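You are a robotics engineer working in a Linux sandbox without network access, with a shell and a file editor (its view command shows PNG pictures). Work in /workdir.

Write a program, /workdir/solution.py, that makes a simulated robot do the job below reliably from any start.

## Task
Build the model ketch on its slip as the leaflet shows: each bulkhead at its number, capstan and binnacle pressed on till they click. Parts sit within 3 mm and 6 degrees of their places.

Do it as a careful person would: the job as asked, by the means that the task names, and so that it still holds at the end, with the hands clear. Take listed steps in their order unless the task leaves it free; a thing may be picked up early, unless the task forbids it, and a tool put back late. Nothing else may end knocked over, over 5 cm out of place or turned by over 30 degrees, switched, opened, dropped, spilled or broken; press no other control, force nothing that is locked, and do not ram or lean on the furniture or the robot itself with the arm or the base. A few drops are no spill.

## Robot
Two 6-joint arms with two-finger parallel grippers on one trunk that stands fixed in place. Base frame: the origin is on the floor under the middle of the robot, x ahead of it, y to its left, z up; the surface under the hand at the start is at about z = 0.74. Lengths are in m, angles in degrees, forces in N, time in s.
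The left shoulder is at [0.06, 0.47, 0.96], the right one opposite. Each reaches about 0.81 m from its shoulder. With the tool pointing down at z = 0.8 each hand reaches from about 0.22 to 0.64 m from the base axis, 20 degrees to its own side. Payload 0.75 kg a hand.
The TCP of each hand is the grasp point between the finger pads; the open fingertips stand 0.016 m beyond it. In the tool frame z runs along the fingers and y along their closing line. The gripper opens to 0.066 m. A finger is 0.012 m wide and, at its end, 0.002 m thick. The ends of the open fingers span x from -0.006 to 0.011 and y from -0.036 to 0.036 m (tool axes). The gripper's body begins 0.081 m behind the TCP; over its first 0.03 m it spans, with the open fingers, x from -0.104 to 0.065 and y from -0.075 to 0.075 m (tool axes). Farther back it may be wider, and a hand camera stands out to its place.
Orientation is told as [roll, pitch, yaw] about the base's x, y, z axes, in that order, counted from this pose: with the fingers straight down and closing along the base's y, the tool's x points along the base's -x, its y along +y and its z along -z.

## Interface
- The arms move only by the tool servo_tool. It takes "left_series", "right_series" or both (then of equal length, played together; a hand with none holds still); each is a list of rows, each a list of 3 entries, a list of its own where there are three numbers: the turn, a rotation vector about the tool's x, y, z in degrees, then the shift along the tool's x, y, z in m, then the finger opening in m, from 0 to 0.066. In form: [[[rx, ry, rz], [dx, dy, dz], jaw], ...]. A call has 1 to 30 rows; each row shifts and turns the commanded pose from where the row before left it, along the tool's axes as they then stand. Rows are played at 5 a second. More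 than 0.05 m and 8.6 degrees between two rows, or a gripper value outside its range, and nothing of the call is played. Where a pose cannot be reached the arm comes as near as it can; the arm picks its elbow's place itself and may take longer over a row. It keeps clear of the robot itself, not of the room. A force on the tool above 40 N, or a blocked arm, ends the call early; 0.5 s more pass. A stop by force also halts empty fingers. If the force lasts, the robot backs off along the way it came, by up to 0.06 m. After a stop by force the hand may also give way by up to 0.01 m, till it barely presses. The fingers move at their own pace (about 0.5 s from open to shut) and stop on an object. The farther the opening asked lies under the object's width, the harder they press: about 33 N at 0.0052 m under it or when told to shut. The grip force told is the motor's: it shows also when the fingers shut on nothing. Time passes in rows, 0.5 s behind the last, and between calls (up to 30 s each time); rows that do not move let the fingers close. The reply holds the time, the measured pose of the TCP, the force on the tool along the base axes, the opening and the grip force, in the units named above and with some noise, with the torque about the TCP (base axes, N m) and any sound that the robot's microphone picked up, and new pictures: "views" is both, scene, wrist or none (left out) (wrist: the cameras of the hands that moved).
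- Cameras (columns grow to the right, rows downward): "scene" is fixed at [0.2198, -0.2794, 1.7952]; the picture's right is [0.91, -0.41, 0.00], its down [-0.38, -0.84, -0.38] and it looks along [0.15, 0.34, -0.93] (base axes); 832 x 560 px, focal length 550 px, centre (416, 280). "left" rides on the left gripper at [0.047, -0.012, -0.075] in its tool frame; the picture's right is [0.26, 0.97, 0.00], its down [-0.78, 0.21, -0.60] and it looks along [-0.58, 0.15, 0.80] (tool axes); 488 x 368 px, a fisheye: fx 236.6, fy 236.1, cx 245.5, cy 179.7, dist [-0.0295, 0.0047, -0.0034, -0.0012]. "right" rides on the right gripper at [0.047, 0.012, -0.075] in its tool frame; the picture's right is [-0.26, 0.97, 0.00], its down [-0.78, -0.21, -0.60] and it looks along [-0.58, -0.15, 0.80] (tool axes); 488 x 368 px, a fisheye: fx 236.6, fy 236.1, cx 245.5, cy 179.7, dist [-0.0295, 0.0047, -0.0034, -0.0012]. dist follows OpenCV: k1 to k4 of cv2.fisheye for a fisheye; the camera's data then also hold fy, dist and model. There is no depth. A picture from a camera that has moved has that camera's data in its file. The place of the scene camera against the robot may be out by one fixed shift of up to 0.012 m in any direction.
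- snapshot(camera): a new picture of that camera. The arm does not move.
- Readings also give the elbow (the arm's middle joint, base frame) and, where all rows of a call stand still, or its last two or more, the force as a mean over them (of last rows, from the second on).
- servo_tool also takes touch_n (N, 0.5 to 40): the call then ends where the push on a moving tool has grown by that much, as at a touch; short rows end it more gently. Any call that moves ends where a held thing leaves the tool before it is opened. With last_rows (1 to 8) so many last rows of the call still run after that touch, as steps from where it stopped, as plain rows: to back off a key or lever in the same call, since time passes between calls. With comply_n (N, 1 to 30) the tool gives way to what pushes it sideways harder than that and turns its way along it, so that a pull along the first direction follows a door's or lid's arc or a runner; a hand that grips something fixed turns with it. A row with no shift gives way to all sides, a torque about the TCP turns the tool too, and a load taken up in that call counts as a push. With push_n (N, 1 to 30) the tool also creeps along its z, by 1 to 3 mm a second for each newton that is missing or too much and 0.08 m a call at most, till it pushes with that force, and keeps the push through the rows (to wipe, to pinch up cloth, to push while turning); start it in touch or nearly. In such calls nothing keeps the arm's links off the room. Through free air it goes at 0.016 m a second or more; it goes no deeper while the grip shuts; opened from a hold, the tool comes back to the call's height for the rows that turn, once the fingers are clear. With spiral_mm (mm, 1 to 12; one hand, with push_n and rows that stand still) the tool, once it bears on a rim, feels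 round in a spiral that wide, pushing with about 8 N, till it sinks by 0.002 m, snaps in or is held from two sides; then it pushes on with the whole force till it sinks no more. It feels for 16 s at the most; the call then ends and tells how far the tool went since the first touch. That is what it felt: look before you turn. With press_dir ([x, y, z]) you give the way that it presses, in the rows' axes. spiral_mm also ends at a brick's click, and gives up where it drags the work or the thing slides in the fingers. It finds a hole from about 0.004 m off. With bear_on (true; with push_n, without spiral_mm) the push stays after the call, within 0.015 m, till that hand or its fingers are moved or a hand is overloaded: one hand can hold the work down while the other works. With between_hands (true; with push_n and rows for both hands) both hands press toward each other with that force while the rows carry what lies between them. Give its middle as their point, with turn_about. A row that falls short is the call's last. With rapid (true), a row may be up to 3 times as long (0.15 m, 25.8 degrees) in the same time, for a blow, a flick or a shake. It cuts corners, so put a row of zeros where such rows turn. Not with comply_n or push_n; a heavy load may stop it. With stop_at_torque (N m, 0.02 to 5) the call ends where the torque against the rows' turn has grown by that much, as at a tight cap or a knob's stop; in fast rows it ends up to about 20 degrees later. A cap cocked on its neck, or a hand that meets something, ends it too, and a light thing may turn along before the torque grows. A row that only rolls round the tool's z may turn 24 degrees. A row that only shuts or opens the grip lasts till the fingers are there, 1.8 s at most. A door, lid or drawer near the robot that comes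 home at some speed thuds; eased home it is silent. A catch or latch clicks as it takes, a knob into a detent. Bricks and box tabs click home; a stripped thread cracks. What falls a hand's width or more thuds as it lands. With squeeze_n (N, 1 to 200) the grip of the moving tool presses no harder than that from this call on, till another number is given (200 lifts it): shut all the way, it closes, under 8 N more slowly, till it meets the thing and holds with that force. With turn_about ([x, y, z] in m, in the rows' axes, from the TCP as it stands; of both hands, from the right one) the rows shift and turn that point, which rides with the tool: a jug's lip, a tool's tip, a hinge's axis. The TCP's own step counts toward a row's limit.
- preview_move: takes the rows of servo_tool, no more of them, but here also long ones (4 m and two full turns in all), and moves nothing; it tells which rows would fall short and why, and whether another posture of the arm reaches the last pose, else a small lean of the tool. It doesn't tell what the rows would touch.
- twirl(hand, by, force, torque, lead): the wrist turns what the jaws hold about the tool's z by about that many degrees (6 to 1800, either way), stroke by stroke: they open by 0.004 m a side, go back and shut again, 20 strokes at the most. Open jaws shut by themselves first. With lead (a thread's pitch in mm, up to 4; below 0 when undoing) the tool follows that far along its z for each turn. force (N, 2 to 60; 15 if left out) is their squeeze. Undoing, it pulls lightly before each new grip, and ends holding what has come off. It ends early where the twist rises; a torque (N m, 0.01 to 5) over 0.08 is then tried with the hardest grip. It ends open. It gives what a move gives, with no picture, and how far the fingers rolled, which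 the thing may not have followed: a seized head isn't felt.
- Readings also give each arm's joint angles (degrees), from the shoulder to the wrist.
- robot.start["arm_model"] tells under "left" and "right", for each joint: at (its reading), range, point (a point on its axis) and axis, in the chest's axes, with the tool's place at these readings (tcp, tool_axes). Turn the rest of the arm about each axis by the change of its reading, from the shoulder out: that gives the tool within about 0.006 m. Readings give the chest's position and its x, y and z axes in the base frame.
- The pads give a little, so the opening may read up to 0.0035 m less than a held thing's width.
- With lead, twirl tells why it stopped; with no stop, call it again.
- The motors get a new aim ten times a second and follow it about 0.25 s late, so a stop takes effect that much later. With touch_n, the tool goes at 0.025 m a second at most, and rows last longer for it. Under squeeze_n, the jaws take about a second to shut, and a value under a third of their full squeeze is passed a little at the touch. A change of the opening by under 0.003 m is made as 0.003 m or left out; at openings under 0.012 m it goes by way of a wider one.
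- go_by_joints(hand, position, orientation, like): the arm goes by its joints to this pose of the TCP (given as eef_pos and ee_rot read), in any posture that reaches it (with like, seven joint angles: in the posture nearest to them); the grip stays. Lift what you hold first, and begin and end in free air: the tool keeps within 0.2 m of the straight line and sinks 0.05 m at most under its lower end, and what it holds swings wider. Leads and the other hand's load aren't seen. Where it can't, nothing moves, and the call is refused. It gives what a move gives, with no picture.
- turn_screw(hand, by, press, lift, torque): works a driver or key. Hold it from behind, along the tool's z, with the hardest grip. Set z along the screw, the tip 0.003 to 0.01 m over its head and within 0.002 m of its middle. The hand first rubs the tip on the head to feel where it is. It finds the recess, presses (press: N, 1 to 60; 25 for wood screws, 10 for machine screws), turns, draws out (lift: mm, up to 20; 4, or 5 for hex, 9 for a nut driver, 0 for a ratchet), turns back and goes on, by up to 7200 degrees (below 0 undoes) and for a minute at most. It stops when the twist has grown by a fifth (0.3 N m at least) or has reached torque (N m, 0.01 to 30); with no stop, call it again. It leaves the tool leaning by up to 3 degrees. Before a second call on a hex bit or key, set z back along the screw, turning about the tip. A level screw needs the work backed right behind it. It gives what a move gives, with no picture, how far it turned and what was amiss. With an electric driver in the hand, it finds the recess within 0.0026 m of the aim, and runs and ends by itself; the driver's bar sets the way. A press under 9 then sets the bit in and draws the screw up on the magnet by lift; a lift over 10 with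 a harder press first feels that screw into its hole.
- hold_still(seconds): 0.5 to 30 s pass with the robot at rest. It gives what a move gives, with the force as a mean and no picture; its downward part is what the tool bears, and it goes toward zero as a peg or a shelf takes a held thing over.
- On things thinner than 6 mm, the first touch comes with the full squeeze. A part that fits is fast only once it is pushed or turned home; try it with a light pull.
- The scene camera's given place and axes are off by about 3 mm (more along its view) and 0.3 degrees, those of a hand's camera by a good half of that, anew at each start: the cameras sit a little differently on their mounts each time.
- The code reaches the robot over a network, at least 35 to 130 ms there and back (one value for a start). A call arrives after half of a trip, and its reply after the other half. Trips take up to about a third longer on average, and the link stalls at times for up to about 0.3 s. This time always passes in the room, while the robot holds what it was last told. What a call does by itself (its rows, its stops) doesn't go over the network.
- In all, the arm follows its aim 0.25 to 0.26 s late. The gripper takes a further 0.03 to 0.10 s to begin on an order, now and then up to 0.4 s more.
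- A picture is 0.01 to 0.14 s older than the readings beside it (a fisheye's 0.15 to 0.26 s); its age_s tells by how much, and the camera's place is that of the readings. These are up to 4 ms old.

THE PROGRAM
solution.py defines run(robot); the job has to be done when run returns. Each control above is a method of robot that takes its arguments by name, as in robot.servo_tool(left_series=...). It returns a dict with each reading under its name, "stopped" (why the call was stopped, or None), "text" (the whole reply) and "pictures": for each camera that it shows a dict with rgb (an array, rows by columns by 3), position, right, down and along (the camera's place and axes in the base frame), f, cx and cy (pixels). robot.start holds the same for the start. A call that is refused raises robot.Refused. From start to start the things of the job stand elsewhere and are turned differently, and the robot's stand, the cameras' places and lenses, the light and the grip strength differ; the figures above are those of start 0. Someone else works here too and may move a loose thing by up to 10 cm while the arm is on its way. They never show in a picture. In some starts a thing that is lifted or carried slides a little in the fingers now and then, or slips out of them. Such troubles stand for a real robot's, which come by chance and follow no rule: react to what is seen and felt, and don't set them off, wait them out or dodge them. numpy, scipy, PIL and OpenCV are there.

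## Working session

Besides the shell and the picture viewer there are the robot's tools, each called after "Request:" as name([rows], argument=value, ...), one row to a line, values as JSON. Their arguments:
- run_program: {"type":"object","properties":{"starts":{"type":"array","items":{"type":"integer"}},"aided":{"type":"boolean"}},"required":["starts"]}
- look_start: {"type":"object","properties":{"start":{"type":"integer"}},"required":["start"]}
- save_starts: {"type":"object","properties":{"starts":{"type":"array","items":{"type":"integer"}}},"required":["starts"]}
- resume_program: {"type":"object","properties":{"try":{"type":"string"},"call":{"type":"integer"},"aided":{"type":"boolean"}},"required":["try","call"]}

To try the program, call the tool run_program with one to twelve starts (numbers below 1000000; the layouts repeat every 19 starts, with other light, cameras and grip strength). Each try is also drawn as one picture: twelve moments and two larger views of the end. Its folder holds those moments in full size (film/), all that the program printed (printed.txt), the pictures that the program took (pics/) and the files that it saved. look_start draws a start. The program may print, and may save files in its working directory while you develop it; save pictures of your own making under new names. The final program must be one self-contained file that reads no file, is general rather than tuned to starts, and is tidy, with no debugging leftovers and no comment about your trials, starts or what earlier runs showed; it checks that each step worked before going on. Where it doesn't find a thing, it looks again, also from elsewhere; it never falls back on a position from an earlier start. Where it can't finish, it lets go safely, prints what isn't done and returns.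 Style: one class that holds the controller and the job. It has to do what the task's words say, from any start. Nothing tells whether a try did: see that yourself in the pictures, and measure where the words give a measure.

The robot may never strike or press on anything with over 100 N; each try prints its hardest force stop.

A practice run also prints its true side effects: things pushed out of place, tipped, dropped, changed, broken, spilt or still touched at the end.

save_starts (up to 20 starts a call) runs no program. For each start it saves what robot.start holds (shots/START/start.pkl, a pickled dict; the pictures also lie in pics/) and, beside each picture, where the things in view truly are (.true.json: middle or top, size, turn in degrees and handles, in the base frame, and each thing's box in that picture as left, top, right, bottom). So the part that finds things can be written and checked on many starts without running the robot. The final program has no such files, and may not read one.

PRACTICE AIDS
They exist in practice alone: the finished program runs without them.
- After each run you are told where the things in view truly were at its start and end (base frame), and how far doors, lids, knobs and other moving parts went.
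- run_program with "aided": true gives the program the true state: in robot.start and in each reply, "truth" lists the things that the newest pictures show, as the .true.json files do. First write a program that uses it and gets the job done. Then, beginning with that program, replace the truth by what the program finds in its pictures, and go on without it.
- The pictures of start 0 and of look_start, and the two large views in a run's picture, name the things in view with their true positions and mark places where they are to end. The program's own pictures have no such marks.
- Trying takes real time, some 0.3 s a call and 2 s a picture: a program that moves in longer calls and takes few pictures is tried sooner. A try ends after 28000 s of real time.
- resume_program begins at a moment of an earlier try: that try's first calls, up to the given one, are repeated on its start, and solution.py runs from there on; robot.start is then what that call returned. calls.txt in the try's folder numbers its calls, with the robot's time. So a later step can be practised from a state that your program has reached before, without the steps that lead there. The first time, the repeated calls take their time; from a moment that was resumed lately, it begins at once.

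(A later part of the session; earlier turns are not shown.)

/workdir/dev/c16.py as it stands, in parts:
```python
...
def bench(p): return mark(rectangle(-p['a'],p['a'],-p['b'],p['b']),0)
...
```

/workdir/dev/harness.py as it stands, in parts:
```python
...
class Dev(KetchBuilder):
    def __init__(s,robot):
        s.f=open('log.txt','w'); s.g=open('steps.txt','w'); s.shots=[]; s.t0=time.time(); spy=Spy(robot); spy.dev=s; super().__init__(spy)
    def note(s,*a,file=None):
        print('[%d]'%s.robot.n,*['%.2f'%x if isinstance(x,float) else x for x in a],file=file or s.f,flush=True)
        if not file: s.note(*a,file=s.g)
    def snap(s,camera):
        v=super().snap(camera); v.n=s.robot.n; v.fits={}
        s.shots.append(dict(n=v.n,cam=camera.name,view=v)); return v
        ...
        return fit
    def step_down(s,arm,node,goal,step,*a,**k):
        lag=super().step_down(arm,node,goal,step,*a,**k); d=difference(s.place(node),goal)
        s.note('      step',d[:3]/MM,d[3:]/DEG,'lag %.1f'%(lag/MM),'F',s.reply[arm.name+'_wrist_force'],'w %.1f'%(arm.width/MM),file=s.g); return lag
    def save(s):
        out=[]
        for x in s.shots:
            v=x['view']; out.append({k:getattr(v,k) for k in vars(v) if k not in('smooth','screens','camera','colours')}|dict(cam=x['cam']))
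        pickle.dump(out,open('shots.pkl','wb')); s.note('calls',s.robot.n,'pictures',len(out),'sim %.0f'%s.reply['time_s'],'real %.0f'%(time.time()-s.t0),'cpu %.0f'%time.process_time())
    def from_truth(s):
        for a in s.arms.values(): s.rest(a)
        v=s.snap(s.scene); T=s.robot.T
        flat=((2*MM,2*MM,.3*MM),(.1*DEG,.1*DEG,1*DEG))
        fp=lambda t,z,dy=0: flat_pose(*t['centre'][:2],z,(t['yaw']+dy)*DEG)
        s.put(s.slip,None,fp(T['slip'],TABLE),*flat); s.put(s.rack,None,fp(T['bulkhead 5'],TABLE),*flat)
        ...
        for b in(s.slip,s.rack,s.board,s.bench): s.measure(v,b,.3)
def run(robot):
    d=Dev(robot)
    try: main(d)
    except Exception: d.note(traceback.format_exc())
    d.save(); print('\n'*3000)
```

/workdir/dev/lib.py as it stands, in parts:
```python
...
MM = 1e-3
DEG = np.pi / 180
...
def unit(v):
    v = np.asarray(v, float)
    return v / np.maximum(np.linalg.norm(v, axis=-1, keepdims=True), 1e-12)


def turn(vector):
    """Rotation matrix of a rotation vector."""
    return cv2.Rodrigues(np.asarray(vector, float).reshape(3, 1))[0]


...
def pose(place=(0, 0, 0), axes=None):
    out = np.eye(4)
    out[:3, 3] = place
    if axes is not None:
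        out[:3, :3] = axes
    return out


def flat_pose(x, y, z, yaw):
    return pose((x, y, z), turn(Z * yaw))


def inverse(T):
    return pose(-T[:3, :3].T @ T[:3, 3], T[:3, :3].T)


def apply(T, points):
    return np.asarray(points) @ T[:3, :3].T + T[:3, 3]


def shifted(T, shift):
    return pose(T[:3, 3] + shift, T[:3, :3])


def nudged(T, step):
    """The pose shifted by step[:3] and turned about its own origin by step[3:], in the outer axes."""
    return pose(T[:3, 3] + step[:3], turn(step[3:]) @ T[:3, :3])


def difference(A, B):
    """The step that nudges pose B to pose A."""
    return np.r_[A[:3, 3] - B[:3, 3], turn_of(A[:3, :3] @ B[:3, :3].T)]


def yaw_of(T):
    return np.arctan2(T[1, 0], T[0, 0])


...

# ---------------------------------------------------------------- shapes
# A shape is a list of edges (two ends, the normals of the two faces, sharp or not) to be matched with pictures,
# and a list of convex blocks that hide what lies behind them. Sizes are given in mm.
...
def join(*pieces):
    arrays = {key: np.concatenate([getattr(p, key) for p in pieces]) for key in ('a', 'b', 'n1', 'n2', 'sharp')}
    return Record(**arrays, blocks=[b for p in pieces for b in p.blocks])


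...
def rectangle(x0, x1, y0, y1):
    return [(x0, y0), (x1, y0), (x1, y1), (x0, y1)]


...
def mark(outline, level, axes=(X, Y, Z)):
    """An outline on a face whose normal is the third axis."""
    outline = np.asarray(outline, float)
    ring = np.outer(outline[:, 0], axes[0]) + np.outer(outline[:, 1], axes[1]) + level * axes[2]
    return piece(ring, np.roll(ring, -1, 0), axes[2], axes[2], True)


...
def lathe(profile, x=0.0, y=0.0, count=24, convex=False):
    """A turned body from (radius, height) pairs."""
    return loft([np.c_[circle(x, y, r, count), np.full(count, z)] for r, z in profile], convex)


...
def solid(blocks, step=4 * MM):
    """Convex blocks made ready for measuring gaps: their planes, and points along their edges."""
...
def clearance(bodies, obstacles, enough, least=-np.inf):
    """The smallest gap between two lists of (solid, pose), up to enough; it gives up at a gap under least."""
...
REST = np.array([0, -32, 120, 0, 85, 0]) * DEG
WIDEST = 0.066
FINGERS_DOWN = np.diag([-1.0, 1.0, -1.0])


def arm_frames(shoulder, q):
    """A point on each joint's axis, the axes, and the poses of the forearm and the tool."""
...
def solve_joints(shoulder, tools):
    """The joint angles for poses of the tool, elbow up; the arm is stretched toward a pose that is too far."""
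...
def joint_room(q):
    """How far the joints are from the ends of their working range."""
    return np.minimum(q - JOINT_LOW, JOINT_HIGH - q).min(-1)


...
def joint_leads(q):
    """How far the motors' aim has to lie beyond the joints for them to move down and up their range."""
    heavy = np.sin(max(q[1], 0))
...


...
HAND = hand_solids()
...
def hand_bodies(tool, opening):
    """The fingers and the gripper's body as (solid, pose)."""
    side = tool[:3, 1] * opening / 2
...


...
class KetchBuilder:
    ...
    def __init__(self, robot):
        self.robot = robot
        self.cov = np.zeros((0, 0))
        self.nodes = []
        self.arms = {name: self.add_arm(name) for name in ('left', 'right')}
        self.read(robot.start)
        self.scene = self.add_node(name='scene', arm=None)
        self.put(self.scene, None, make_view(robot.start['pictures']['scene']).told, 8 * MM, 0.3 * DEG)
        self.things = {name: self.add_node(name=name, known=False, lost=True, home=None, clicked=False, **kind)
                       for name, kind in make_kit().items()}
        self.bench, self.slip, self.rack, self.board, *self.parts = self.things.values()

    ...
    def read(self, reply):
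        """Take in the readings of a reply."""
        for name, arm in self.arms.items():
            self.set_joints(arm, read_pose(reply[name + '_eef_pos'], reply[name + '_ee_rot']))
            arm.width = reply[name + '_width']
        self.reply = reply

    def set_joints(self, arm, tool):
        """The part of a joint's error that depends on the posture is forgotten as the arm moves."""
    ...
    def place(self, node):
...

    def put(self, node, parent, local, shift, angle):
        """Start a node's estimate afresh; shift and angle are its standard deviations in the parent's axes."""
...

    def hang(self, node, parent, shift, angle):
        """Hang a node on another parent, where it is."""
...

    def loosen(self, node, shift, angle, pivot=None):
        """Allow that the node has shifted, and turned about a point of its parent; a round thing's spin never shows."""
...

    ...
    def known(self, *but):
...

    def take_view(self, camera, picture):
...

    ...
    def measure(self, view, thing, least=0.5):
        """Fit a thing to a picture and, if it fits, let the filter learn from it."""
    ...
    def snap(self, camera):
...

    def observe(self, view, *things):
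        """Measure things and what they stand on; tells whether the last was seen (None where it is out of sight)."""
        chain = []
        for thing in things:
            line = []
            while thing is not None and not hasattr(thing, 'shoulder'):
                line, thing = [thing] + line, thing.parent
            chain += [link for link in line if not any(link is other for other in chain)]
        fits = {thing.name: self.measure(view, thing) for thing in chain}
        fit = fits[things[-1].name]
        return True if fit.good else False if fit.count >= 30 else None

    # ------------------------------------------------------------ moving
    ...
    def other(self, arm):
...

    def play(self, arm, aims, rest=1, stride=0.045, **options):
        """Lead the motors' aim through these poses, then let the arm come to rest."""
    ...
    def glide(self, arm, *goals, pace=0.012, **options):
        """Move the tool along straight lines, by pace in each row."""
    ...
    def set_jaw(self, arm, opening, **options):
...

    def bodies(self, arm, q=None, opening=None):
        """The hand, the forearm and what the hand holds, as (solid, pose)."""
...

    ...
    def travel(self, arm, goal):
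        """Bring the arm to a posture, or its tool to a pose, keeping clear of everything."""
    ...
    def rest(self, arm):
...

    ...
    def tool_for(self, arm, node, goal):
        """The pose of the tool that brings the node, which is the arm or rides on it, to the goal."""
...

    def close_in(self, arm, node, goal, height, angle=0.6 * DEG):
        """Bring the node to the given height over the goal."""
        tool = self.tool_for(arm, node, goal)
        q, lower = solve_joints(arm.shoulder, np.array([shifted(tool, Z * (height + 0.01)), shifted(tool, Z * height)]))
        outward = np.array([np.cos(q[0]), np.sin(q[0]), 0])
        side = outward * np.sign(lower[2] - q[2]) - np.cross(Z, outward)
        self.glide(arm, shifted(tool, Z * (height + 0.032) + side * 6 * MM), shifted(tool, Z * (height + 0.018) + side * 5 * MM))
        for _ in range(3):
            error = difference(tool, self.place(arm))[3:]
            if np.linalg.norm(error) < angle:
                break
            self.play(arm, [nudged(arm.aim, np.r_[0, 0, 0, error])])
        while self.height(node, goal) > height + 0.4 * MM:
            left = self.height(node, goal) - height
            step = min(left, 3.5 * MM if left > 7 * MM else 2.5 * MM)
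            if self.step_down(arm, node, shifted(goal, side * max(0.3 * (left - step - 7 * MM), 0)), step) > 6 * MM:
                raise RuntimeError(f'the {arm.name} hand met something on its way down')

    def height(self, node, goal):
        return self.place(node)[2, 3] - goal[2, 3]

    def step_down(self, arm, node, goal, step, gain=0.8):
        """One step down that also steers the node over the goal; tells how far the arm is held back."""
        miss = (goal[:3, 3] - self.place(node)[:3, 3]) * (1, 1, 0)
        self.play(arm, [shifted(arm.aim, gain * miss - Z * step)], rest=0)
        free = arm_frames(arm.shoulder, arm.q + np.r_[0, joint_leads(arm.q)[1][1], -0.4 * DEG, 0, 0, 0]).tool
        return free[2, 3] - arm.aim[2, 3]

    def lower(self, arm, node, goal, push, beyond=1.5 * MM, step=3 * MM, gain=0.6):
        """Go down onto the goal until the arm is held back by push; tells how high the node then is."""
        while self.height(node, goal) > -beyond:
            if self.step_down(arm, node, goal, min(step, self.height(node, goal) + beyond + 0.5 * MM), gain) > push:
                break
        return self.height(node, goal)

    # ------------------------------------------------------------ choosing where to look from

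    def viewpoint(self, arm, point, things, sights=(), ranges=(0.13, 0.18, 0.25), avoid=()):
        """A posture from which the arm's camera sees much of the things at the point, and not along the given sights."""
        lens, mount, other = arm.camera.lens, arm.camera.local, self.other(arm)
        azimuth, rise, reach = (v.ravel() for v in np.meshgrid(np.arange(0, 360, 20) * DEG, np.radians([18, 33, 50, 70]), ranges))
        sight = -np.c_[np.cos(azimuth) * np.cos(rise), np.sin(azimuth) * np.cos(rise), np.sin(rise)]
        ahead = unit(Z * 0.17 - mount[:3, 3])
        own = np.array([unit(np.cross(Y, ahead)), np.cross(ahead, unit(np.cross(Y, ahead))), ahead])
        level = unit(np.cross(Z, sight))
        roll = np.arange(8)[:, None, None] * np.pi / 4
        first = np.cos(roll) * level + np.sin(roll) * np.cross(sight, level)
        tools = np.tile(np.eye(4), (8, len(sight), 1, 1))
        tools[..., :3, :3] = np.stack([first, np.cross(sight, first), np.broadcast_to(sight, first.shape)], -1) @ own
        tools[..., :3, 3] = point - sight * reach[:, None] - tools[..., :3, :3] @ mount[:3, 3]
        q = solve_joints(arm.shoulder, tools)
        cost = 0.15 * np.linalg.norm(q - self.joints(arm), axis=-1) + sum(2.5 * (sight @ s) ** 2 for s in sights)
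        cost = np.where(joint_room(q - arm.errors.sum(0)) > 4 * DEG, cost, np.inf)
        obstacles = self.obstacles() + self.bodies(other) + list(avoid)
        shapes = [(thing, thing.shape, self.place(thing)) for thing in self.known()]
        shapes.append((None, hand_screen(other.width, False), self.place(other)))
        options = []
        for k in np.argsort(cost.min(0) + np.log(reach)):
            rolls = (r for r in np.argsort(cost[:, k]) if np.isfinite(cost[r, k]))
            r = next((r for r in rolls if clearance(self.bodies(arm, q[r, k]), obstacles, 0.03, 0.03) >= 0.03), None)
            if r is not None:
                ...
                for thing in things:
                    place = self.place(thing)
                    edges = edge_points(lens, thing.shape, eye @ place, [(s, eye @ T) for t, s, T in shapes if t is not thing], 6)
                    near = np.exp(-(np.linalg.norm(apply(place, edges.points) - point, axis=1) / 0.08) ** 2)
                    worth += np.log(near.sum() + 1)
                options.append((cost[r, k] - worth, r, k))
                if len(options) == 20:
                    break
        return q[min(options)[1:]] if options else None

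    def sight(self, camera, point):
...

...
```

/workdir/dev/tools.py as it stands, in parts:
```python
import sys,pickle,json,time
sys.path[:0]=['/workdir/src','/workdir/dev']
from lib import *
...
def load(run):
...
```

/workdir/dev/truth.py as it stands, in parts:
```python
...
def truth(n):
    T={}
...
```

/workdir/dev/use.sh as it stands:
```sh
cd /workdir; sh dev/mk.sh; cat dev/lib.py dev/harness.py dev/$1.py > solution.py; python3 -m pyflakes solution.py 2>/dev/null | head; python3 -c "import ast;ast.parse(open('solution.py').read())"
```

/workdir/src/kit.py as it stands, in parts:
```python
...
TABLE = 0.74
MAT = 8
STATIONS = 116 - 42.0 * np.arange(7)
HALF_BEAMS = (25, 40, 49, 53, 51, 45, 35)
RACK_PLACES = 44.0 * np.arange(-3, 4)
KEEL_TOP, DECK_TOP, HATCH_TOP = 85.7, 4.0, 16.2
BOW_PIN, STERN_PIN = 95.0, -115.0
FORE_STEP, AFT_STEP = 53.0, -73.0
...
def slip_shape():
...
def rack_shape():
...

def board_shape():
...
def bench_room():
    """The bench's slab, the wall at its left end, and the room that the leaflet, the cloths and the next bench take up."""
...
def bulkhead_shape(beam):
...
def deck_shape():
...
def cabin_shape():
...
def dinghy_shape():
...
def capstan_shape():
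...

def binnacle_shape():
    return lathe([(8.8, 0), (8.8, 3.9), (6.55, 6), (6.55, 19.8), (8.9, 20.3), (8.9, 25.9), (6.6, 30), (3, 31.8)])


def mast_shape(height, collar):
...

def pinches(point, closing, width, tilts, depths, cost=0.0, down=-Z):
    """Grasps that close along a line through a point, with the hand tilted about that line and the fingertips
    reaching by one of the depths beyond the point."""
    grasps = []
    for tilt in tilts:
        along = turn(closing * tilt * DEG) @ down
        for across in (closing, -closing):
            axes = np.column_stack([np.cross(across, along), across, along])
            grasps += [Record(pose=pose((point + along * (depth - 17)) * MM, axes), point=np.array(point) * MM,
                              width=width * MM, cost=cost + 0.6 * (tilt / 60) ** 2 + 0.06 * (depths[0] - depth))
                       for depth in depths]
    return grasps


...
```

```bash
cd /workdir && mkdir -p bak && cp -r src bak/src_ctx4a && python3 - <<'E'
p='src/kit.py'; s=open(p).read()
a=s.index('def pinches('); 
s=s[:a]+'''def pinches(point, closing, width, tilts, depths, cost=0.0):
    """Grasps as (pose, width, cost). They close along a line through a point; the hand is tilted about that line,
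    and the fingertips reach by one of the depths beyond the point."""
    grasps = []
    for tilt in tilts:
        along = turn(closing * tilt * DEG) @ -Z
        for across in (closing, -closing):
            axes = np.column_stack([np.cross(across, along), across, along])
            unseen = 0.3 * (axes[:2, 0] @ point[:2] > 0)
            grasps += [(pose((point + along * (depth - FINGERTIP / MM)) * MM, axes), width * MM,
                        cost + unseen + 0.6 * (min(abs(tilt), 90) / 60) ** 2 + 0.06 * (depths[0] - depth))
                       for depth in depths]
    return grasps


def stances(shape, downs):
    """The poses in which a shape lies on a level top with one of these directions down."""
    corners = np.concatenate([b.corners for b in shape.blocks])
    tips = [Rotation.align_vectors([-Z], [down])[0].as_matrix() for down in downs]
    middle = (corners.min(0) + corners.max(0)) / 2
    return np.array([pose(np.r_[-(tip @ middle)[:2], -(corners @ tip[2]).min()], tip) for tip in tips])


def make_kit():
    """The bases and the parts, the parts in the leaflet's order."""
    tilts, steep = (0, 12, 25, 35, 45), (0, 15, 28, 40, 52, 65, 78, 90, 110, 135)
    both = tilts + tuple(-tilt for tilt in tilts[1:])

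    def kind(shape, grasps=(), turns=1, host=None, x=0, z=0, entry=0, downs=(-Z,), clicks=False):
        """A thing looks the same in so many turns about its z; a part goes down by entry into its seat on the host."""
        turns = np.array([flat_pose(0, 0, 0, 2 * np.pi * k / turns) for k in range(turns)])
        poses, widths, costs = map(np.array, zip(*grasps or [(np.eye(4), 0, 0)]))
        return dict(shape=shape, solid=solid(shape.blocks), turns=turns, stances=stances(shape, downs), host=host,
                    grasps=Record(poses=turns[:, None] @ poses, widths=widths, costs=costs),
                    seat=pose((x * MM, 0, z * MM)), entry=entry * MM, clicks=clicks)

    def bulkhead(x, beam):
        grasps = [grasp for y in (18, 25) if y < beam - 6
                  for grasp in pinches((0, y, 41), X, 6, (10, 0, -15, -25, -35, -45), (8, 5), 0.02 * (y - 18))]
        return kind(bulkhead_shape(beam), grasps, 2, 'slip', x, KEEL_TOP - 50, 50, (X, -X))

    def fitting(shape, head, width, x):
        grasps = pinches((0, 0, head), Y, width, steep, (11, 8, 5))
        return kind(shape, grasps, 16, 'slip', x, KEEL_TOP + DECK_TOP, 12, (-Z, X, -X), True)

    def mast(height, collar, x):
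        grasps = pinches((0, 0, collar + 15), Y, 8.4, steep, (12,)) + pinches((0, 0, collar - 24), Y, 9.4, steep[3:], (12,))
        return kind(mast_shape(height, collar), grasps, 16, 'deck', x, 56 - KEEL_TOP, 34, (X, -X))

    handles = ((11, 6), (-31, 6), (FORE_STEP, 17.7), (AFT_STEP, 17.7))
    kit = {'bench': dict(kind(bench_room()), shape=mark(rectangle(-395.8, 395.8, -596.6, 596.6), 0)),
           'slip': kind(slip_shape(), [g for x, w in handles for g in pinches((x, 0, 78), Y, w, both, (12, 7), abs(x) / 60)]),
           'rack': kind(rack_shape(), [g for x in RACK_PLACES for g in pinches((x, 0, 17), X, 19, both, (7, 4), abs(x) / 100)]),
           'board': kind(board_shape())}
    kit |= {f'bulkhead {k + 1}': bulkhead(x, beam) for k, (x, beam) in enumerate(zip(STATIONS, HALF_BEAMS))}
    hatch = pinches((18, 0, 12), Y, 30, both, (6, 3)) + pinches((18, 0, 12), X, 38, both, (6, 3))
    roof = pinches((0, 0, 24), Y, 40.8, tilts, (12, 7)) + pinches((0, 0, 24), X, 45.4, tilts, (12, 7))
    kit['deck'] = kind(deck_shape(), hatch, 1, 'slip', 0, KEEL_TOP, 16)
    kit['capstan'] = fitting(capstan_shape(), 20, 22, BOW_PIN)
    kit['binnacle'] = fitting(binnacle_shape(), 23, 18, STERN_PIN)
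    kit['cabin'] = kind(cabin_shape(), roof, 2, 'deck', -38, DECK_TOP, 10)
    kit['dinghy'] = kind(dinghy_shape(), pinches((0, 0, 6), Y, 25.5, tilts, (4, 2, 0)), 2, 'deck', 18, HATCH_TOP, 8)
    kit['short mast'] = mast(136, 106.2, AFT_STEP)
    kit['tall mast'] = mast(186, 142.9, FORE_STEP)
    return kit
'''
open(p,'w').write(s)
p='src/arm.py'; s=open(p).read()
s=s.replace("WIDEST = 0.066\n","WIDEST = 0.066\nFINGERTIP = 17 * MM\n")
open(p,'w').write(s)
p='src/world.py'; s=open(p).read()
s=s.replace('''tells whether the last was seen (None where it is out of sight)."""''','''tells for each whether it was seen (None: out of sight)."""''')
s=s.replace('''        fit = fits[things[-1].name]
        return True if fit.good else False if fit.count >= 30 else None
''','''        return {name: True if fit.good else False if fit.count >= 30 else None for name, fit in fits.items()}
''')
s=s.replace("""        self.reply = reply
""","""        self.reply = reply
        self.clicks += 'click' in reply['text']
""").replace("""        self.nodes = []
""","""        self.nodes = []
        self.clicks = 0
""")
open(p,'w').write(s)

p='src/move.py'; s=open(p).read()
a=s.index("    def height(self, node, goal):"); b=s.index("    # ------------------------------------------------------------ choosing where to look from")
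s=s[:a]+'''    def height(self, node, goal):
        return self.place(node)[2, 3] - goal[2, 3]

    @staticmethod
    def lag(arm):
        """How far the arm is held back from going down; it pushes with about 1 N for each mm."""
        free = arm_frames(arm.shoulder, arm.q + np.r_[0, joint_leads(arm.q)[1][1], -0.4 * DEG, 0, 0, 0]).tool
        return free[2, 3] - arm.aim[2, 3]

    def step_down(self, arm, node, goal, step, gain=0.8):
        """One step down that also steers the node over the goal."""
        miss = (goal[:3, 3] - self.place(node)[:3, 3]) * (1, 1, 0)
        self.play(arm, [shifted(arm.aim, gain * miss - Z * step)], rest=0, stride=5 * MM)

    def lower(self, arm, node, goal, height, push, step=3 * MM, gain=0.6):
        """Go down to a height over the goal, unless the arm is held back by push; tells whether it got there."""
        while self.height(node, goal) > height + 0.4 * MM:
            if self.lag(arm) > push:
                return False
            self.step_down(arm, node, goal, min(step, self.height(node, goal) - height + 0.4 * MM), gain)
        return True

    def ease(self, arm):
        """Stop pushing down."""
        if self.lag(arm) > 3 * MM:
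            self.play(arm, [shifted(arm.aim, Z * (self.lag(arm) - 2 * MM))], rest=0, stride=8 * MM)

'''+s[b:]
s=s.replace("""            if self.step_down(arm, node, shifted(goal, side * max(0.3 * (left - step - 7 * MM), 0)), step) > 6 * MM:
""","""            self.step_down(arm, node, shifted(goal, side * max(0.3 * (left - step - 7 * MM), 0)), step)
            if self.lag(arm) > 7 * MM:
""")
s=s.replace('''    def viewpoint(self, arm, point, things, sights=(), ranges=(0.13, 0.18, 0.25), avoid=()):
        """A posture from which the arm's camera sees much of the things at the point, and not along the given sights."""''',
'''    def viewpoint(self, arm, point, things, sights=(), ranges=(0.13, 0.18, 0.25), avoid=(), along=np.zeros(3)):
        """A posture from which the arm's camera sees much of the things at the point; if it can, it looks along the
        given line and not along any of the earlier sights."""''')
s=s.replace("""        cost = np.where(joint_room(q - arm.errors""","""        cost -= 2 * np.minimum(np.abs(sight @ along), 0.75)
        cost = np.where(joint_room(q - arm.errors""")
s=s.replace("""        return q[min(options)[1:]] if options else None
""","""        if not options:
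            raise RuntimeError(f'the {arm.name} camera has nowhere to look from')
        return q[min(options)[1:]]
""")
open(p,'w').write(s)

p='src/geo.py'; s=open(p).read()
s=s.replace('''# ---------------------------------------------------------------- shapes
''','''def cheapest(costs, further):
    """The index of the lowest cost and that cost, given further costs that are only worked out where they matter."""
    found, best = None, np.inf
    for flat in np.argsort(costs, axis=None):
        index = np.unravel_index(flat, costs.shape)
        if costs[index] >= best:
            break
        total = costs[index] + further(*index)
        if total < best:
            found, best = index, total
    return found, best


# ---------------------------------------------------------------- shapes
''',1)
open(p,'w').write(s)
E
cat > src/plan.py <<'E'

    # ------------------------------------------------------------ choosing grasps

    @staticmethod
    def reach_costs(arm, tools, lift):
        """How awkward poses of the tool are for the arm, there and lifted."""
        lifted = tools.copy()
        lifted[..., 2, 3] += lift
        room = joint_room(solve_joints(arm.shoulder, np.array([tools, lifted])) - arm.errors.sum(0)).min(0)
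        return np.where(room > 0, 2.5 * np.exp(-np.abs(room) / (10 * DEG)), np.inf)

    @staticmethod
    def gap_cost(arm, tool, width, obstacles):
        """How tight it is for the open hand to come down to a pose."""
        gap, least = 7 * MM, 1.2 * MM
        for height in (0, 0.015, 0.03, 0.045):
            gap = clearance(hand_bodies(shifted(tool, Z * height), min(width + 0.013, WIDEST)), obstacles, gap, least)
            if gap < least:
                return np.inf
        forearm = arm_frames(arm.shoulder, solve_joints(arm.shoulder, tool)).forearm
        return 1.2 * np.exp(-(gap - least) / (1.5 * MM)) if clearance([(HAND[3], forearm)], obstacles, 0.01) >= 0.01 else np.inf

    def options(self, thing, at, lift, *but):
        """The grasps of a thing at a pose: how awkward they are (by arm, turn and grasp) and how tight."""
        arms, tools = list(self.arms.values()), at @ thing.grasps.poses
        obstacles = self.obstacles(thing, *but) + [(thing.solid, at)]

        @lru_cache(maxsize=None)
        def tightness(a, turned, k):
            return self.gap_cost(arms[a], tools[turned, k], thing.grasps.widths[k], obstacles)

        return Record(arms=arms, reach=np.array([self.reach_costs(arm, tools, lift) for arm in arms]), tightness=tightness)

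    def pick_options(self, part):
        return self.options(part, self.place(part), 0.07)

    def seat_options(self, part):
        return self.options(part, self.seat(part), part.entry + 0.04)

    @staticmethod
    def best_turns(options):
        """For each arm and grasp, the cost of its best turn."""
        count, _, grasps = options.reach.shape
        return np.array([[cheapest(options.reach[a, :, k], lambda turned: options.tightness(a, turned, k))[1]
                          for k in range(grasps)] for a in range(count)])

    def seat(self, part):
        """Where a part belongs."""
        host = self.things[part.host]
        return (self.place(host) if host.host is None or host.parent is self.slip else self.seat(host)) @ part.seat

    def plan_carry(self, part):
        """The arm, turn and grasp that bring a part from where it is to its seat, and what that costs."""
        here, there = self.pick_options(part), self.seat_options(part)
        index, cost = cheapest(here.reach[:, :, None] + there.reach[:, None] + part.grasps.costs,
                               lambda a, t1, t2, k: here.tightness(a, t1, k) + there.tightness(a, t2, k))
        return index and (here.arms[index[0]], index[1], index[3]), cost

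    def plan_fit(self, arm, part):
        """The turn in which a held part is best fitted, or None."""
        tools, obstacles = self.seat(part) @ part.turns @ inverse(part.local), self.obstacles()
        index, _ = cheapest(self.reach_costs(arm, tools, part.entry + 0.04),
                            lambda turned: self.gap_cost(arm, tools[turned], arm.width, obstacles))
        return index and part.turns[index]

    def on_bench(self, points, margin):
        """Which points lie so far inside the bench's near edge."""
        return apply(inverse(self.place(self.bench)), points)[..., 0] > -0.396 + margin

    def plan_relay(self, arm, part, grip, width):
        """Where to put down a part that is held at grip, so that it can be taken again in a way that fits."""
        usable = self.best_turns(self.seat_options(part)) + part.grasps.costs
        obstacles, table = self.obstacles(part), [(self.bench.solid, self.place(self.bench))]
        spots = [p for x in np.arange(0.22, 0.56, 0.03) for y in np.arange(-0.56, 0.57, 0.04) for p in [np.array([x, y, TABLE])]]
        spots += [apply(self.place(self.board), (x, y, MAT * MM)) for x in (-0.1, -0.05, 0, 0.05) for y in (0, 0.03, 0.06)]
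        room = part.solid.radius + 0.02
        ball = solid(lathe([(room / MM, 2), (room / MM, 40)], count=8).blocks, 0.01)
        spots = [p for p in spots if self.on_bench(p, room) and clearance([(ball, pose(p))], obstacles, MM, MM) >= MM]
        spots = np.array([flat_pose(*p, yaw) for p in spots[::len(spots) // 40 + 1] for yaw in np.arange(0, 360, 30) * DEG])
        places, costs = [], []
        for stance in part.stances if len(spots) else ():
            tools = spots[0] @ stance @ part.grasps.poses
            turned, k = np.nonzero((tools[..., 2, 2] < -0.5) & (np.abs(tools[..., 2, 1]) < 0.2) & np.isfinite(usable).any(0))
            gaps = np.array([self.gap_cost(arm, tools[i, j], part.grasps.widths[j], table) for i, j in zip(turned, k)])
            if np.isfinite(gaps).any():
                again = spots[:, None] @ stance @ part.grasps.poses[turned, k]
                onward = [self.reach_costs(a, again, 0.07) + gaps + cost[k] for a, cost in zip(self.arms.values(), usable)]
                places.append(spots @ stance)
                costs.append(self.reach_costs(arm, places[-1] @ grip, 0.07) + np.min(onward, axis=(0, 2)))
        index, _ = cheapest(np.array(costs), lambda s, k: self.gap_cost(arm, places[s][k] @ grip, width, obstacles))
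        return index and places[index[0]][index[1]]

    # ------------------------------------------------------------ choosing where a base should stand

    def plan_drag(self, base, goal):
        """The arm and grasp that drag a base to the goal, or None."""
        start, riders = self.place(base), self.riders(base)
        step = difference(goal, start)
        path = np.array([nudged(start, step * share) for share in np.linspace(0, 1, 5)])
        others = self.obstacles(base, self.bench, *riders)
        gaps = [clearance([(base.solid, T)], others, 0.01) for T in path]
        if min(gaps[1:]) < min(gaps[0], 0.01) - MM:
            return None
        here = self.options(base, start, 0.05)
        there = self.options(base, goal, 0.05, *riders)
        along = np.array([self.reach_costs(arm, path[:, None, None] @ base.grasps.poses, 0.05).max(0) for arm in here.arms])
        index, _ = cheapest(along + base.grasps.costs, lambda *index: here.tightness(*index) + there.tightness(*index))
        return index and (here.arms[index[0]], *index[1:])

    def riders(self, base):
        """The things that stand on a base."""
        return [thing for thing in self.known() if thing.parent is base or getattr(thing.parent, 'parent', None) is base]

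    def plan_stand(self, base, needs):
        """A better place for a base, or None. Each need is a list of ways to meet it: an arm, poses of the tool in the
        base's frame, their costs and how far they lift. The first need counts the most."""
        start = self.place(base)
        steps = np.array([(x, y, yaw) for x in np.arange(-0.27, 0.1, 0.03) for y in np.arange(-0.16, 0.17, 0.04)
                          for yaw in np.arange(-60, 61, 15) * DEG]).round(6)
        stands = np.array([nudged(start, np.r_[x, y, 0, 0, 0, yaw]) for x, y, yaw in steps])
        moved = np.linalg.norm(steps * (5, 5, 1), axis=1)
        borne = self.on_bench(stands[:, None, :3, 3] + stands[:, None, :3, 0] * [[-0.12], [0.12]], 0.03).all(1)
        stands, moved = stands[borne | (moved == 0)], moved[borne | (moved == 0)]
        costs = moved + 2.0 * (moved > 0)
        for k, ways in enumerate(needs):
            ways = [(self.reach_costs(arm, stands[:, None] @ tools, lift) + cost).min(1) for arm, tools, cost, lift in ways]
            costs += np.min(ways + [np.full(len(stands), 12.0 if k else 100.0)], axis=0)
        index, _ = cheapest(costs, lambda k: 0 if moved[k] == 0 or self.plan_drag(base, stands[k]) else np.inf)
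        return stands[index] if moved[index] else None

    def seat_needs(self, part):
        """The ways to reach a part's seat, for plan_stand()."""
        picks = np.minimum(self.best_turns(self.pick_options(part)), 4.0) + part.grasps.costs
        seat, ways = inverse(self.place(self.slip)) @ self.seat(part), []
        slant = part.grasps.poses[0, :, 2, 2]
        for arm, costs in zip(self.arms.values(), picks):
            order = np.array([k for k in np.argsort(costs) if slant[k] < -0.3])
            order = order[np.unique(part.grasps.poses[0, order, :3, :3].round(2), axis=0, return_index=True)[1]]
            ways.append((arm, (seat @ part.grasps.poses[:, order]).reshape(-1, 4, 4), np.tile(costs[order], len(part.turns)),
                         part.entry + 0.04))
        return ways

    def pick_needs(self, part):
        """The ways to reach a part in the rack, for plan_stand()."""
        tools = (part.local @ part.grasps.poses).reshape(-1, 4, 4)
        return [(arm, tools, np.tile(part.grasps.costs, len(part.turns)), 0.07) for arm in self.arms.values()]
E
cat > src/job.py <<'E'

    # ------------------------------------------------------------ taking and releasing

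    def take(self, arm, thing, turned, k):
        """Grip a thing that stands still."""
        thing.local = thing.local @ thing.turns[turned]
        grip, width = thing.grasps.poses[0, k], thing.grasps.widths[k]
        arm.jaw = WIDEST
        self.travel(arm, shifted(self.place(thing) @ grip, Z * 0.05))
        self.confirm(arm, thing)
        goal = self.place(thing) @ grip
        arm.jaw = min(width + 0.014, WIDEST)
        self.glide(arm, shifted(goal, Z * 0.04), shifted(goal, Z * 0.016), pace=0.008)
        if not self.lower(arm, arm, goal, 0, 7 * MM, 4 * MM, 0.7) and self.height(arm, goal) > 2.5 * MM:
            thing.lost = True
            raise RuntimeError(f'the fingers landed on something by the {thing.name}')
        self.ease(arm)
        self.set_jaw(arm, 0.0)
        if not -4.5 * MM < arm.width - width < 2.5 * MM:
            thing.lost = True
            raise RuntimeError(f'the fingers missed the {thing.name}')

    def confirm(self, arm, thing):
        """Look whether a thing is still where it was."""
        root = thing if thing.parent is None else thing.parent
        self.loosen(root, (1.5 * MM, 1.5 * MM, 0), (0, 0, 0.7 * DEG))
        seen = self.observe(self.snap(arm.camera), *[self.board] * (thing.parent is None), thing)
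        if not seen[thing.name]:
            (thing if seen[root.name] else root).lost = True
            raise RuntimeError(f'the {thing.name} is not where it was')

    def lift(self, arm, part):
        self.hang(part, arm, 1.2 * MM, 1.5 * DEG)
        arm.held, here = part, self.place(arm)
        self.glide(arm, *[shifted(here, Z * height) for height in (0.004, 0.01, 0.018, 0.028, 0.07)], pace=0.014)

    def let_go(self, arm, parent):
        self.ease(arm)
        part, arm.held = arm.held, None
        self.hang(part, parent, 2 * MM, 3 * DEG)
        self.withdraw(arm)

    def withdraw(self, arm):
        """Open the fingers and draw them back the freest way."""
        if arm.jaw == 0:
            self.set_jaw(arm, min(arm.width + 0.014, WIDEST))
        here, obstacles = self.place(arm), self.obstacles()
        ways = [unit(Z * share - here[:3, 2] * (1 - share)) for share in (0.5, 0, 1)]
        way = max(ways, key=lambda way: sum(clearance(hand_bodies(shifted(here, way * s), arm.width), obstacles, 0.012)
                                            for s in (0.008, 0.016, 0.03, 0.05)))
        self.glide(arm, *[shifted(here, way * s) for s in (0.006, 0.016, 0.05)], pace=0.014)

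    def put_down(self, arm, part, goal):
        self.travel(arm, shifted(self.tool_for(arm, part, goal), Z * 0.04))
        self.glide(arm, shifted(self.tool_for(arm, part, goal), Z * 0.012))
        self.lower(arm, part, goal, -8 * MM, 6 * MM)
        self.let_go(arm, None)
        part.lost = True

    def drag(self, base, goal):
        """Slide a base over the bench."""
        arm, turned, k = self.plan_drag(base, goal)
        self.take(arm, base, turned, k)
        grip = inverse(self.place(base)) @ self.place(arm)
        try:
            self.glide(arm, goal @ grip, pace=0.008)
        finally:
            moved = self.place(arm) @ inverse(grip)
            self.put(base, None, flat_pose(*moved[:2, 3], TABLE, yaw_of(moved)), (6 * MM, 6 * MM, 0.4 * MM),
                     (0.1 * DEG, 0.1 * DEG, 4 * DEG))
        self.withdraw(arm)
        self.set_jaw(arm, WIDEST)
        self.confirm(arm, base)

    # ------------------------------------------------------------ fitting a part

    def watch(self, arm, part, tool):
        """Have the other hand's camera look at a held part and at its seat."""
        point = self.seat(part)[:3, 3] + Z * (part.entry + 0.015)
        helper = self.other(arm)
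        helper.jaw = WIDEST
        avoid = hand_bodies(shifted(tool, Z * part.entry / 2), WIDEST)
        self.travel(helper, self.viewpoint(helper, point, [self.things[part.host], part], part.sights, avoid=avoid, along=tool[:3, 1]))
        part.sights = [self.sight(helper.camera, point)]

    def inspect(self, arm, part, *cameras):
        """Measure a held part, which may have slid in the fingers, against its seat."""
        self.loosen(self.slip, (MM, MM, 0), (0, 0, 0.5 * DEG))
        views = [self.snap(camera) for camera in cameras]
        seen = [self.observe(view, self.things[part.host])['slip'] for view in views]
        if not any(seen):
            self.slip.lost = True
            raise RuntimeError('the slip is not where it was')
        for shift, angle in ((1.2 * MM, 2.5 * DEG), (6 * MM, 12 * DEG)):
            self.loosen(part, (shift, 0.2 * MM, shift), (0.4 * DEG, angle, 0.4 * DEG), Z * 0.01)
            if self.measure(views[0], part).good:
                return [self.measure(view, part) for view in views[1:]]
        raise RuntimeError(f'the {part.name} does not show in the hand')

    def fit(self, arm, part, turned):
        """Put a held part into its seat and release it."""
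        helper = self.other(arm)
        tool = self.tool_for(arm, part, self.seat(part) @ turned)
        self.travel(arm, shifted(tool, Z * (part.entry + 0.036)))
        self.watch(arm, part, tool)
        for attempt in range(4):
            self.inspect(arm, part, helper.camera, *[arm.camera] * (attempt != 1))
            goal = self.seat(part) @ turned
            error = difference(self.place(part), goal)
            if attempt and np.linalg.norm(error[:2]) < 1.1 * MM and np.linalg.norm(error[3:]) < 1.5 * DEG and error[2] < part.entry + 7 * MM:
                if self.lower(arm, part, goal, part.entry - 5 * MM, 7 * MM, 2.5 * MM):
                    break
                self.glide(arm, shifted(self.place(arm), Z * 0.01))
            elif self.plan_fit(arm, part) is None:
                return
            else:
                self.close_in(arm, part, goal, part.entry + 3.5 * MM)
        else:
            raise RuntimeError(f'the {part.name} did not go in')
        self.lower(arm, part, goal, 6 * MM, 10 * MM, 0.012, 0)
        self.push_home(arm, part, part, goal)
        self.let_go(arm, self.things[part.host])
        self.check_seat(part, turned, helper.camera, arm.camera)

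    def push_home(self, arm, part, node, goal):
        """Push the node down to the goal; a part that has to click is pushed until it does."""
        clicks = self.clicks
        while self.lag(arm) < (0.034 if part.clicks else 0.009) and self.clicks == clicks and self.height(node, goal) > -6 * MM:
            self.step_down(arm, node, goal, 4 * MM, 0)
        part.clicked = self.clicks > clicks

    def check_seat(self, part, turned, *cameras):
        """Measure a released part; it may have sunk home or stayed as it was."""
        host, released = self.things[part.host], part.local
        self.loosen(self.slip, (MM, MM, 0), (0, 0, 0.5 * DEG))
        views = [self.snap(camera) for camera in cameras]
        for view in views:
            self.observe(view, host)
        rise = max(released[2, 3] - part.seat[2, 3], 0) / 2
        for local, shift, angle in ((shifted(part.seat @ turned, Z * rise), (0.6 * MM, 0.6 * MM, rise + 1.5 * MM), DEG), (released, 5 * MM, 8 * DEG)):
            self.put(part, host, local, shift, angle)
            if any([self.measure(view, part).good for view in views]):
                return
        part.lost = True

    def misfit(self, part):
        """The step from a part's seat to the part."""
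        steps = [difference(self.place(part), self.seat(part) @ turned) for turned in part.turns]
        step = min(steps, key=lambda step: np.linalg.norm(step[3:]))
        return step * (1, 1, 1, 1, 1, len(part.turns) <= 2)

    def seated(self, part):
        step = self.misfit(part)
        return np.linalg.norm(step[:3]) < 2.2 * MM and np.linalg.norm(step[3:]) < 4 * DEG and part.clicked >= part.clicks

    # ------------------------------------------------------------ the job

    def make_room(self, part):
        """Draw the rack and the slip within reach for a part and for those that follow it."""
        ahead = self.parts[next(k for k, other in enumerate(self.parts) if other is part):]
        if part.parent is self.rack and not np.isfinite(self.best_turns(self.pick_options(part))).any():
            stand = self.plan_stand(self.rack, [self.pick_needs(other) for other in ahead if other.parent is self.rack])
            if stand is not None:
                self.drag(self.rack, stand)
        group = [other for other in ahead if other.name[:4] == 'bulk' or part.name[:4] != 'bulk']
        stand = self.plan_stand(self.slip, [self.seat_needs(other) for other in group if not other.lost])
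        if stand is not None:
            self.drag(self.slip, stand)

    def fetch(self, part):
        """Take a part, if possible in a way that lets it be fitted."""
        if len(part.turns) > 2 and abs(self.place(part)[2, 2]) < 0.95:
            axes = self.place(part)
            part.local = part.local @ flat_pose(0, 0, 0, np.arctan2(axes[2, 1], axes[2, 0]))
        plan, cost = self.plan_carry(part)
        if cost > 3 or part.name in ('bulkhead 1', 'deck'):
            self.make_room(part)
            plan, cost = self.plan_carry(part)
        if cost > 4.5:
            here = self.pick_options(part)
            index, _ = cheapest(here.reach + 0.2 * part.grasps.costs, here.tightness)
            if index and self.plan_relay(here.arms[index[0]], part, part.grasps.poses[0, index[2]], part.grasps.widths[index[2]]) is not None:
                plan = here.arms[index[0]], *index[1:]
        if plan is None:
            raise RuntimeError(f'no way to take the {part.name}')
        self.take(plan[0], part, *plan[1:])
        self.lift(plan[0], part)

    def advance(self, part):
        """Do the next thing that brings a part to its seat."""
        lost = [thing for thing in (self.slip, self.rack, part) if thing.lost]
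        arm = next((arm for arm in self.arms.values() if arm.held is part), None)
        if lost:
            self.find(lost[0])
        elif arm is None:
            self.fetch(part)
        elif (turned := self.plan_fit(arm, part)) is not None:
            self.fit(arm, part, turned)
        elif (goal := self.plan_relay(arm, part, inverse(part.local), arm.width)) is not None:
            self.put_down(arm, part, goal)
        else:
            raise RuntimeError(f'the {part.name} cannot be fitted as it is held')

    def recover(self):
        """After a step that failed: note what was dropped, and bring empty hands clear."""
        for arm in self.arms.values():
            if arm.held and arm.width < 2 * MM:
                self.hang(arm.held, None, 0.05, 30 * DEG)
                arm.held.known, arm.held.lost, arm.held = False, True, None
            self.ease(arm)
            if not arm.held and clearance(self.bodies(arm), self.obstacles(), 0.015) < 0.015:
                self.withdraw(arm)

    def mount(self, part):
        """Bring a part to its seat, whatever goes wrong on the way; tells whether it is there."""
        for _ in range(14):
            try:
                self.advance(part)
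            except (RuntimeError, self.robot.Refused) as trouble:
                print(f'{part.name}: {trouble}')
                self.recover()
            if not part.lost and not hasattr(part.parent, 'shoulder') and self.seated(part):
                return True
        return False
E
sed -i 's/home=None, clicked=False/home=None, clicked=False, sights=()/' src/world.py
cat > dev/mk.sh <<'E'
cd /workdir; cat src/geo.py src/fit.py src/arm.py src/kit.py $( [ -f src/seek.py ] && echo src/seek.py ) src/world.py src/move.py $( [ -f src/find.py ] && echo src/find.py ) src/plan.py src/job.py > dev/lib.py
E
python3 - <<'E'
p='/workdir/dev/harness.py'; s=open(p).read()
a=s.index("    def step_down("); b=s.index("    def save(s):")
s=s[:a]+'''    def step_down(s,arm,node,goal,step,*a,**k):
        super().step_down(arm,node,goal,step,*a,**k); d=difference(s.place(node),goal)
        s.note('      step',d[:3]/MM,d[3:]/DEG,'lag %.1f'%(s.lag(arm)/MM),'F',s.reply[arm.name+'_wrist_force'],'w %.1f'%(arm.width/MM),file=s.g)
    def mount(s,part):
        s.checkpoint(part.name); ok=super().mount(part)
        m=s.misfit(part); s.note('MOUNTED' if ok else 'FAILED',part.name,m[:3]/MM,m[3:]/DEG,'sim %.0f cpu %.0f'%(s.reply['time_s'],time.process_time())); return ok
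    def advance(s,part):
        try: super().advance(part)
        except Exception as e: s.note('TROUBLE',repr(e)); raise
    def checkpoint(s,tag):
        st={k:v for k,v in vars(s).items() if k not in('robot','f','g','shots','t0')}; st['reply']={k:v for k,v in s.reply.items() if k!='pictures'}
        pickle.dump((s.robot.n,st),open('cp_%s.pkl'%tag.replace(' ',''),'wb')); s.note('== checkpoint',tag)
'''+s[b:]
s=s.replace("""spy.dev=s; super().__init__(spy)
""","""spy.dev=s
        if RESUME:
            s.robot=spy; spy.n,st=pickle.load(open(RESUME,'rb')); vars(s).update(st)
            for n,k in make_kit().items(): vars(s.things[n]).update(k)
        else: super().__init__(spy)
""")
s=s.replace("def run(robot):","""def brief(x):
    if isinstance(x,Record): return getattr(x,'name','rec')
    if isinstance(x,np.ndarray): return '(%.3f %.3f %.3f y%.0f t%.0f)'%(*x[:3,3],yaw_of(x)/DEG,np.arccos(min(abs(x[2,2]),1))/DEG) if x.shape==(4,4) else 'arr'
    if isinstance(x,(tuple,list)): return '['+' '.join(map(brief,x[:4]))+']' if not(x and isinstance(x[0],list)) else 'list'
    return '%.2f'%x if isinstance(x,float) else str(x)
def traced(name,short):
    def f(s,*a,**k):
        t=time.process_time(); n=s.robot.n
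        if not name.startswith('plan'): s.note(name,*map(brief,a),file=None if short else s.g)
        r=getattr(KetchBuilder,name)(s,*a,**k)
        if name.startswith('plan'): s.note(name,*map(brief,a),'->',brief(r),'%.1fs'%(time.process_time()-t),file=None if short else s.g)
        return r
    if hasattr(KetchBuilder,name): setattr(Dev,name,f)
for n in('plan_carry','plan_stand','plan_relay','drag','put_down','find','press','hand_over','push_back'): traced(n,True)
for n in('take','fit','close_in','inspect','push_home','let_go','check_seat','withdraw','travel','plan_fit','recover'): traced(n,False)
RESUME=None
def run(robot):""")
open(p,'w').write(s)
E
cat > dev/m2.py <<'E'
def calibrate(d,todo):
    for arm,things in todo:
        sights=[]
        for k in range(2):
            p=np.mean([d.middle(t) for t in things[:3]],0); d.travel(arm,d.viewpoint(arm,p,things,sights,ranges=(.18,.25))); sights.append(d.sight(arm.camera,p)); d.observe(d.snap(arm.camera),*things[::-1])
        d.note(arm.name,arm.errors[0]/DEG)
def main(d):
    L=d.arms['left']; R=d.arms['right']; t=d.things
    if not RESUME:
        d.from_truth()
        calibrate(d,((L,[d.slip]),(R,[d.slip]),(R,[t['capstan'],t['binnacle'],t['dinghy'],t['cabin'],t['short mast'],t['tall mast'],t['deck'],d.board])))
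    d.find=lambda thing: 1/0
    for p in d.parts[7:]:
        if not d.mount(p): break
    for a in (L,R): d.rest(a)
E
cat > dev/fake.py <<'E'
# a kinematic stand-in for the robot: perfect arms, no pictures; to catch coding errors and test planning
import sys,pickle; sys.path[:0]=['/workdir/dev']
E
sh dev/use.sh m2; python3 - <<'E'
import sys,pickle,time; sys.path[:0]=['/workdir','/workdir/dev']
import os; os.chdir('/tmp')
from solution import *
from truth import truth
class R: Refused=KeyError
R.start=pickle.load(open('/workdir/shots/7/start.pkl','rb')); print(R.start.keys())
d=Dev(R); d.robot.T=truth(7); d.rest=lambda a:None; d.snap=lambda c:d.take_view(c,R.start['pictures'][c.name]); d.from_truth()
for p in d.parts: d.plan_carry(p)
d.drag=lambda b,g:d.put(b,None,g,0,0)
d.make_room(d.parts[0]); d.make_room(d.parts[7])
for p in d.parts[7:]: d.plan_carry(p)
p=d.things['binnacle']; d.plan_relay(d.arms['right'],p,p.grasps.poses[0,7*6+2],.018)
print(open('log.txt').read())
E
```

```text
dict_keys(['stopped', 'text', 'time_s', 'left_eef_pos', 'left_ee_rot', 'left_wrist_force', 'left_wrist_torque', 'left_width', 'left_grasp_force', 'left_joint angles', 'left_elbow', 'right_eef_pos', 'right_ee_rot', 'right_wrist_force', 'right_wrist_torque', 'right_width', 'right_grasp_force', 'right_joint angles', 'right_elbow', 'chest position', 'chest axes', 'pictures', 'arm_model'])
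[0] plan_carry bulkhead 1 -> [[left 1 18] 0.96] 0.1s
[0] plan_carry bulkhead 2 -> [[left 0 34] 0.62] 0.1s
[0] plan_carry bulkhead 3 -> [[left 1 42] 1.00] 0.1s
[0] plan_carry bulkhead 4 -> [[left 0 10] 0.35] 0.1s
[0] plan_carry bulkhead 5 -> [[left 1 34] 0.43] 0.1s
[0] plan_carry bulkhead 6 -> [[left 1 34] 0.83] 0.1s
[0] plan_carry bulkhead 7 -> [[left 1 10] 0.30] 0.1s
[0] plan_carry deck -> [[right 0 9] 2.10] 0.1s
[0] plan_carry capstan -> [[right 8 9] 1.37] 1.3s
[0] plan_carry binnacle -> [None inf] 0.1s
[0] plan_carry cabin -> [[right 0 17] 1.61] 0.0s
[0] plan_carry dinghy -> [[right 1 14] 1.45] 0.1s
[0] plan_carry short mast -> [[right 10 10] 1.68] 0.3s
[0] plan_carry tall mast -> [[right 10 8] 0.99] 0.6s
[0] plan_stand slip list -> None 0.1s
[0] plan_stand slip list -> (0.330 0.084 0.740 y-89 t0) 1.3s
[0] plan_carry deck -> [[right 0 5] 1.23] 0.1s
[0] plan_carry capstan -> [[right 8 9] 1.23] 2.1s
[0] plan_carry binnacle -> [None inf] 0.2s
[0] plan_carry cabin -> [[right 0 12] 0.77] 0.0s
[0] plan_carry dinghy -> [[right 1 14] 0.84] 0.1s
[0] plan_carry short mast -> [[right 10 8] 1.21] 0.4s
[0] plan_carry tall mast -> [[right 10 6] 0.94] 0.9s
[0] plan_relay right binnacle (0.012 0.000 0.023 y180 t90) 0.02 -> (0.498 -0.426 0.749 y60 t90) 3.8s
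```

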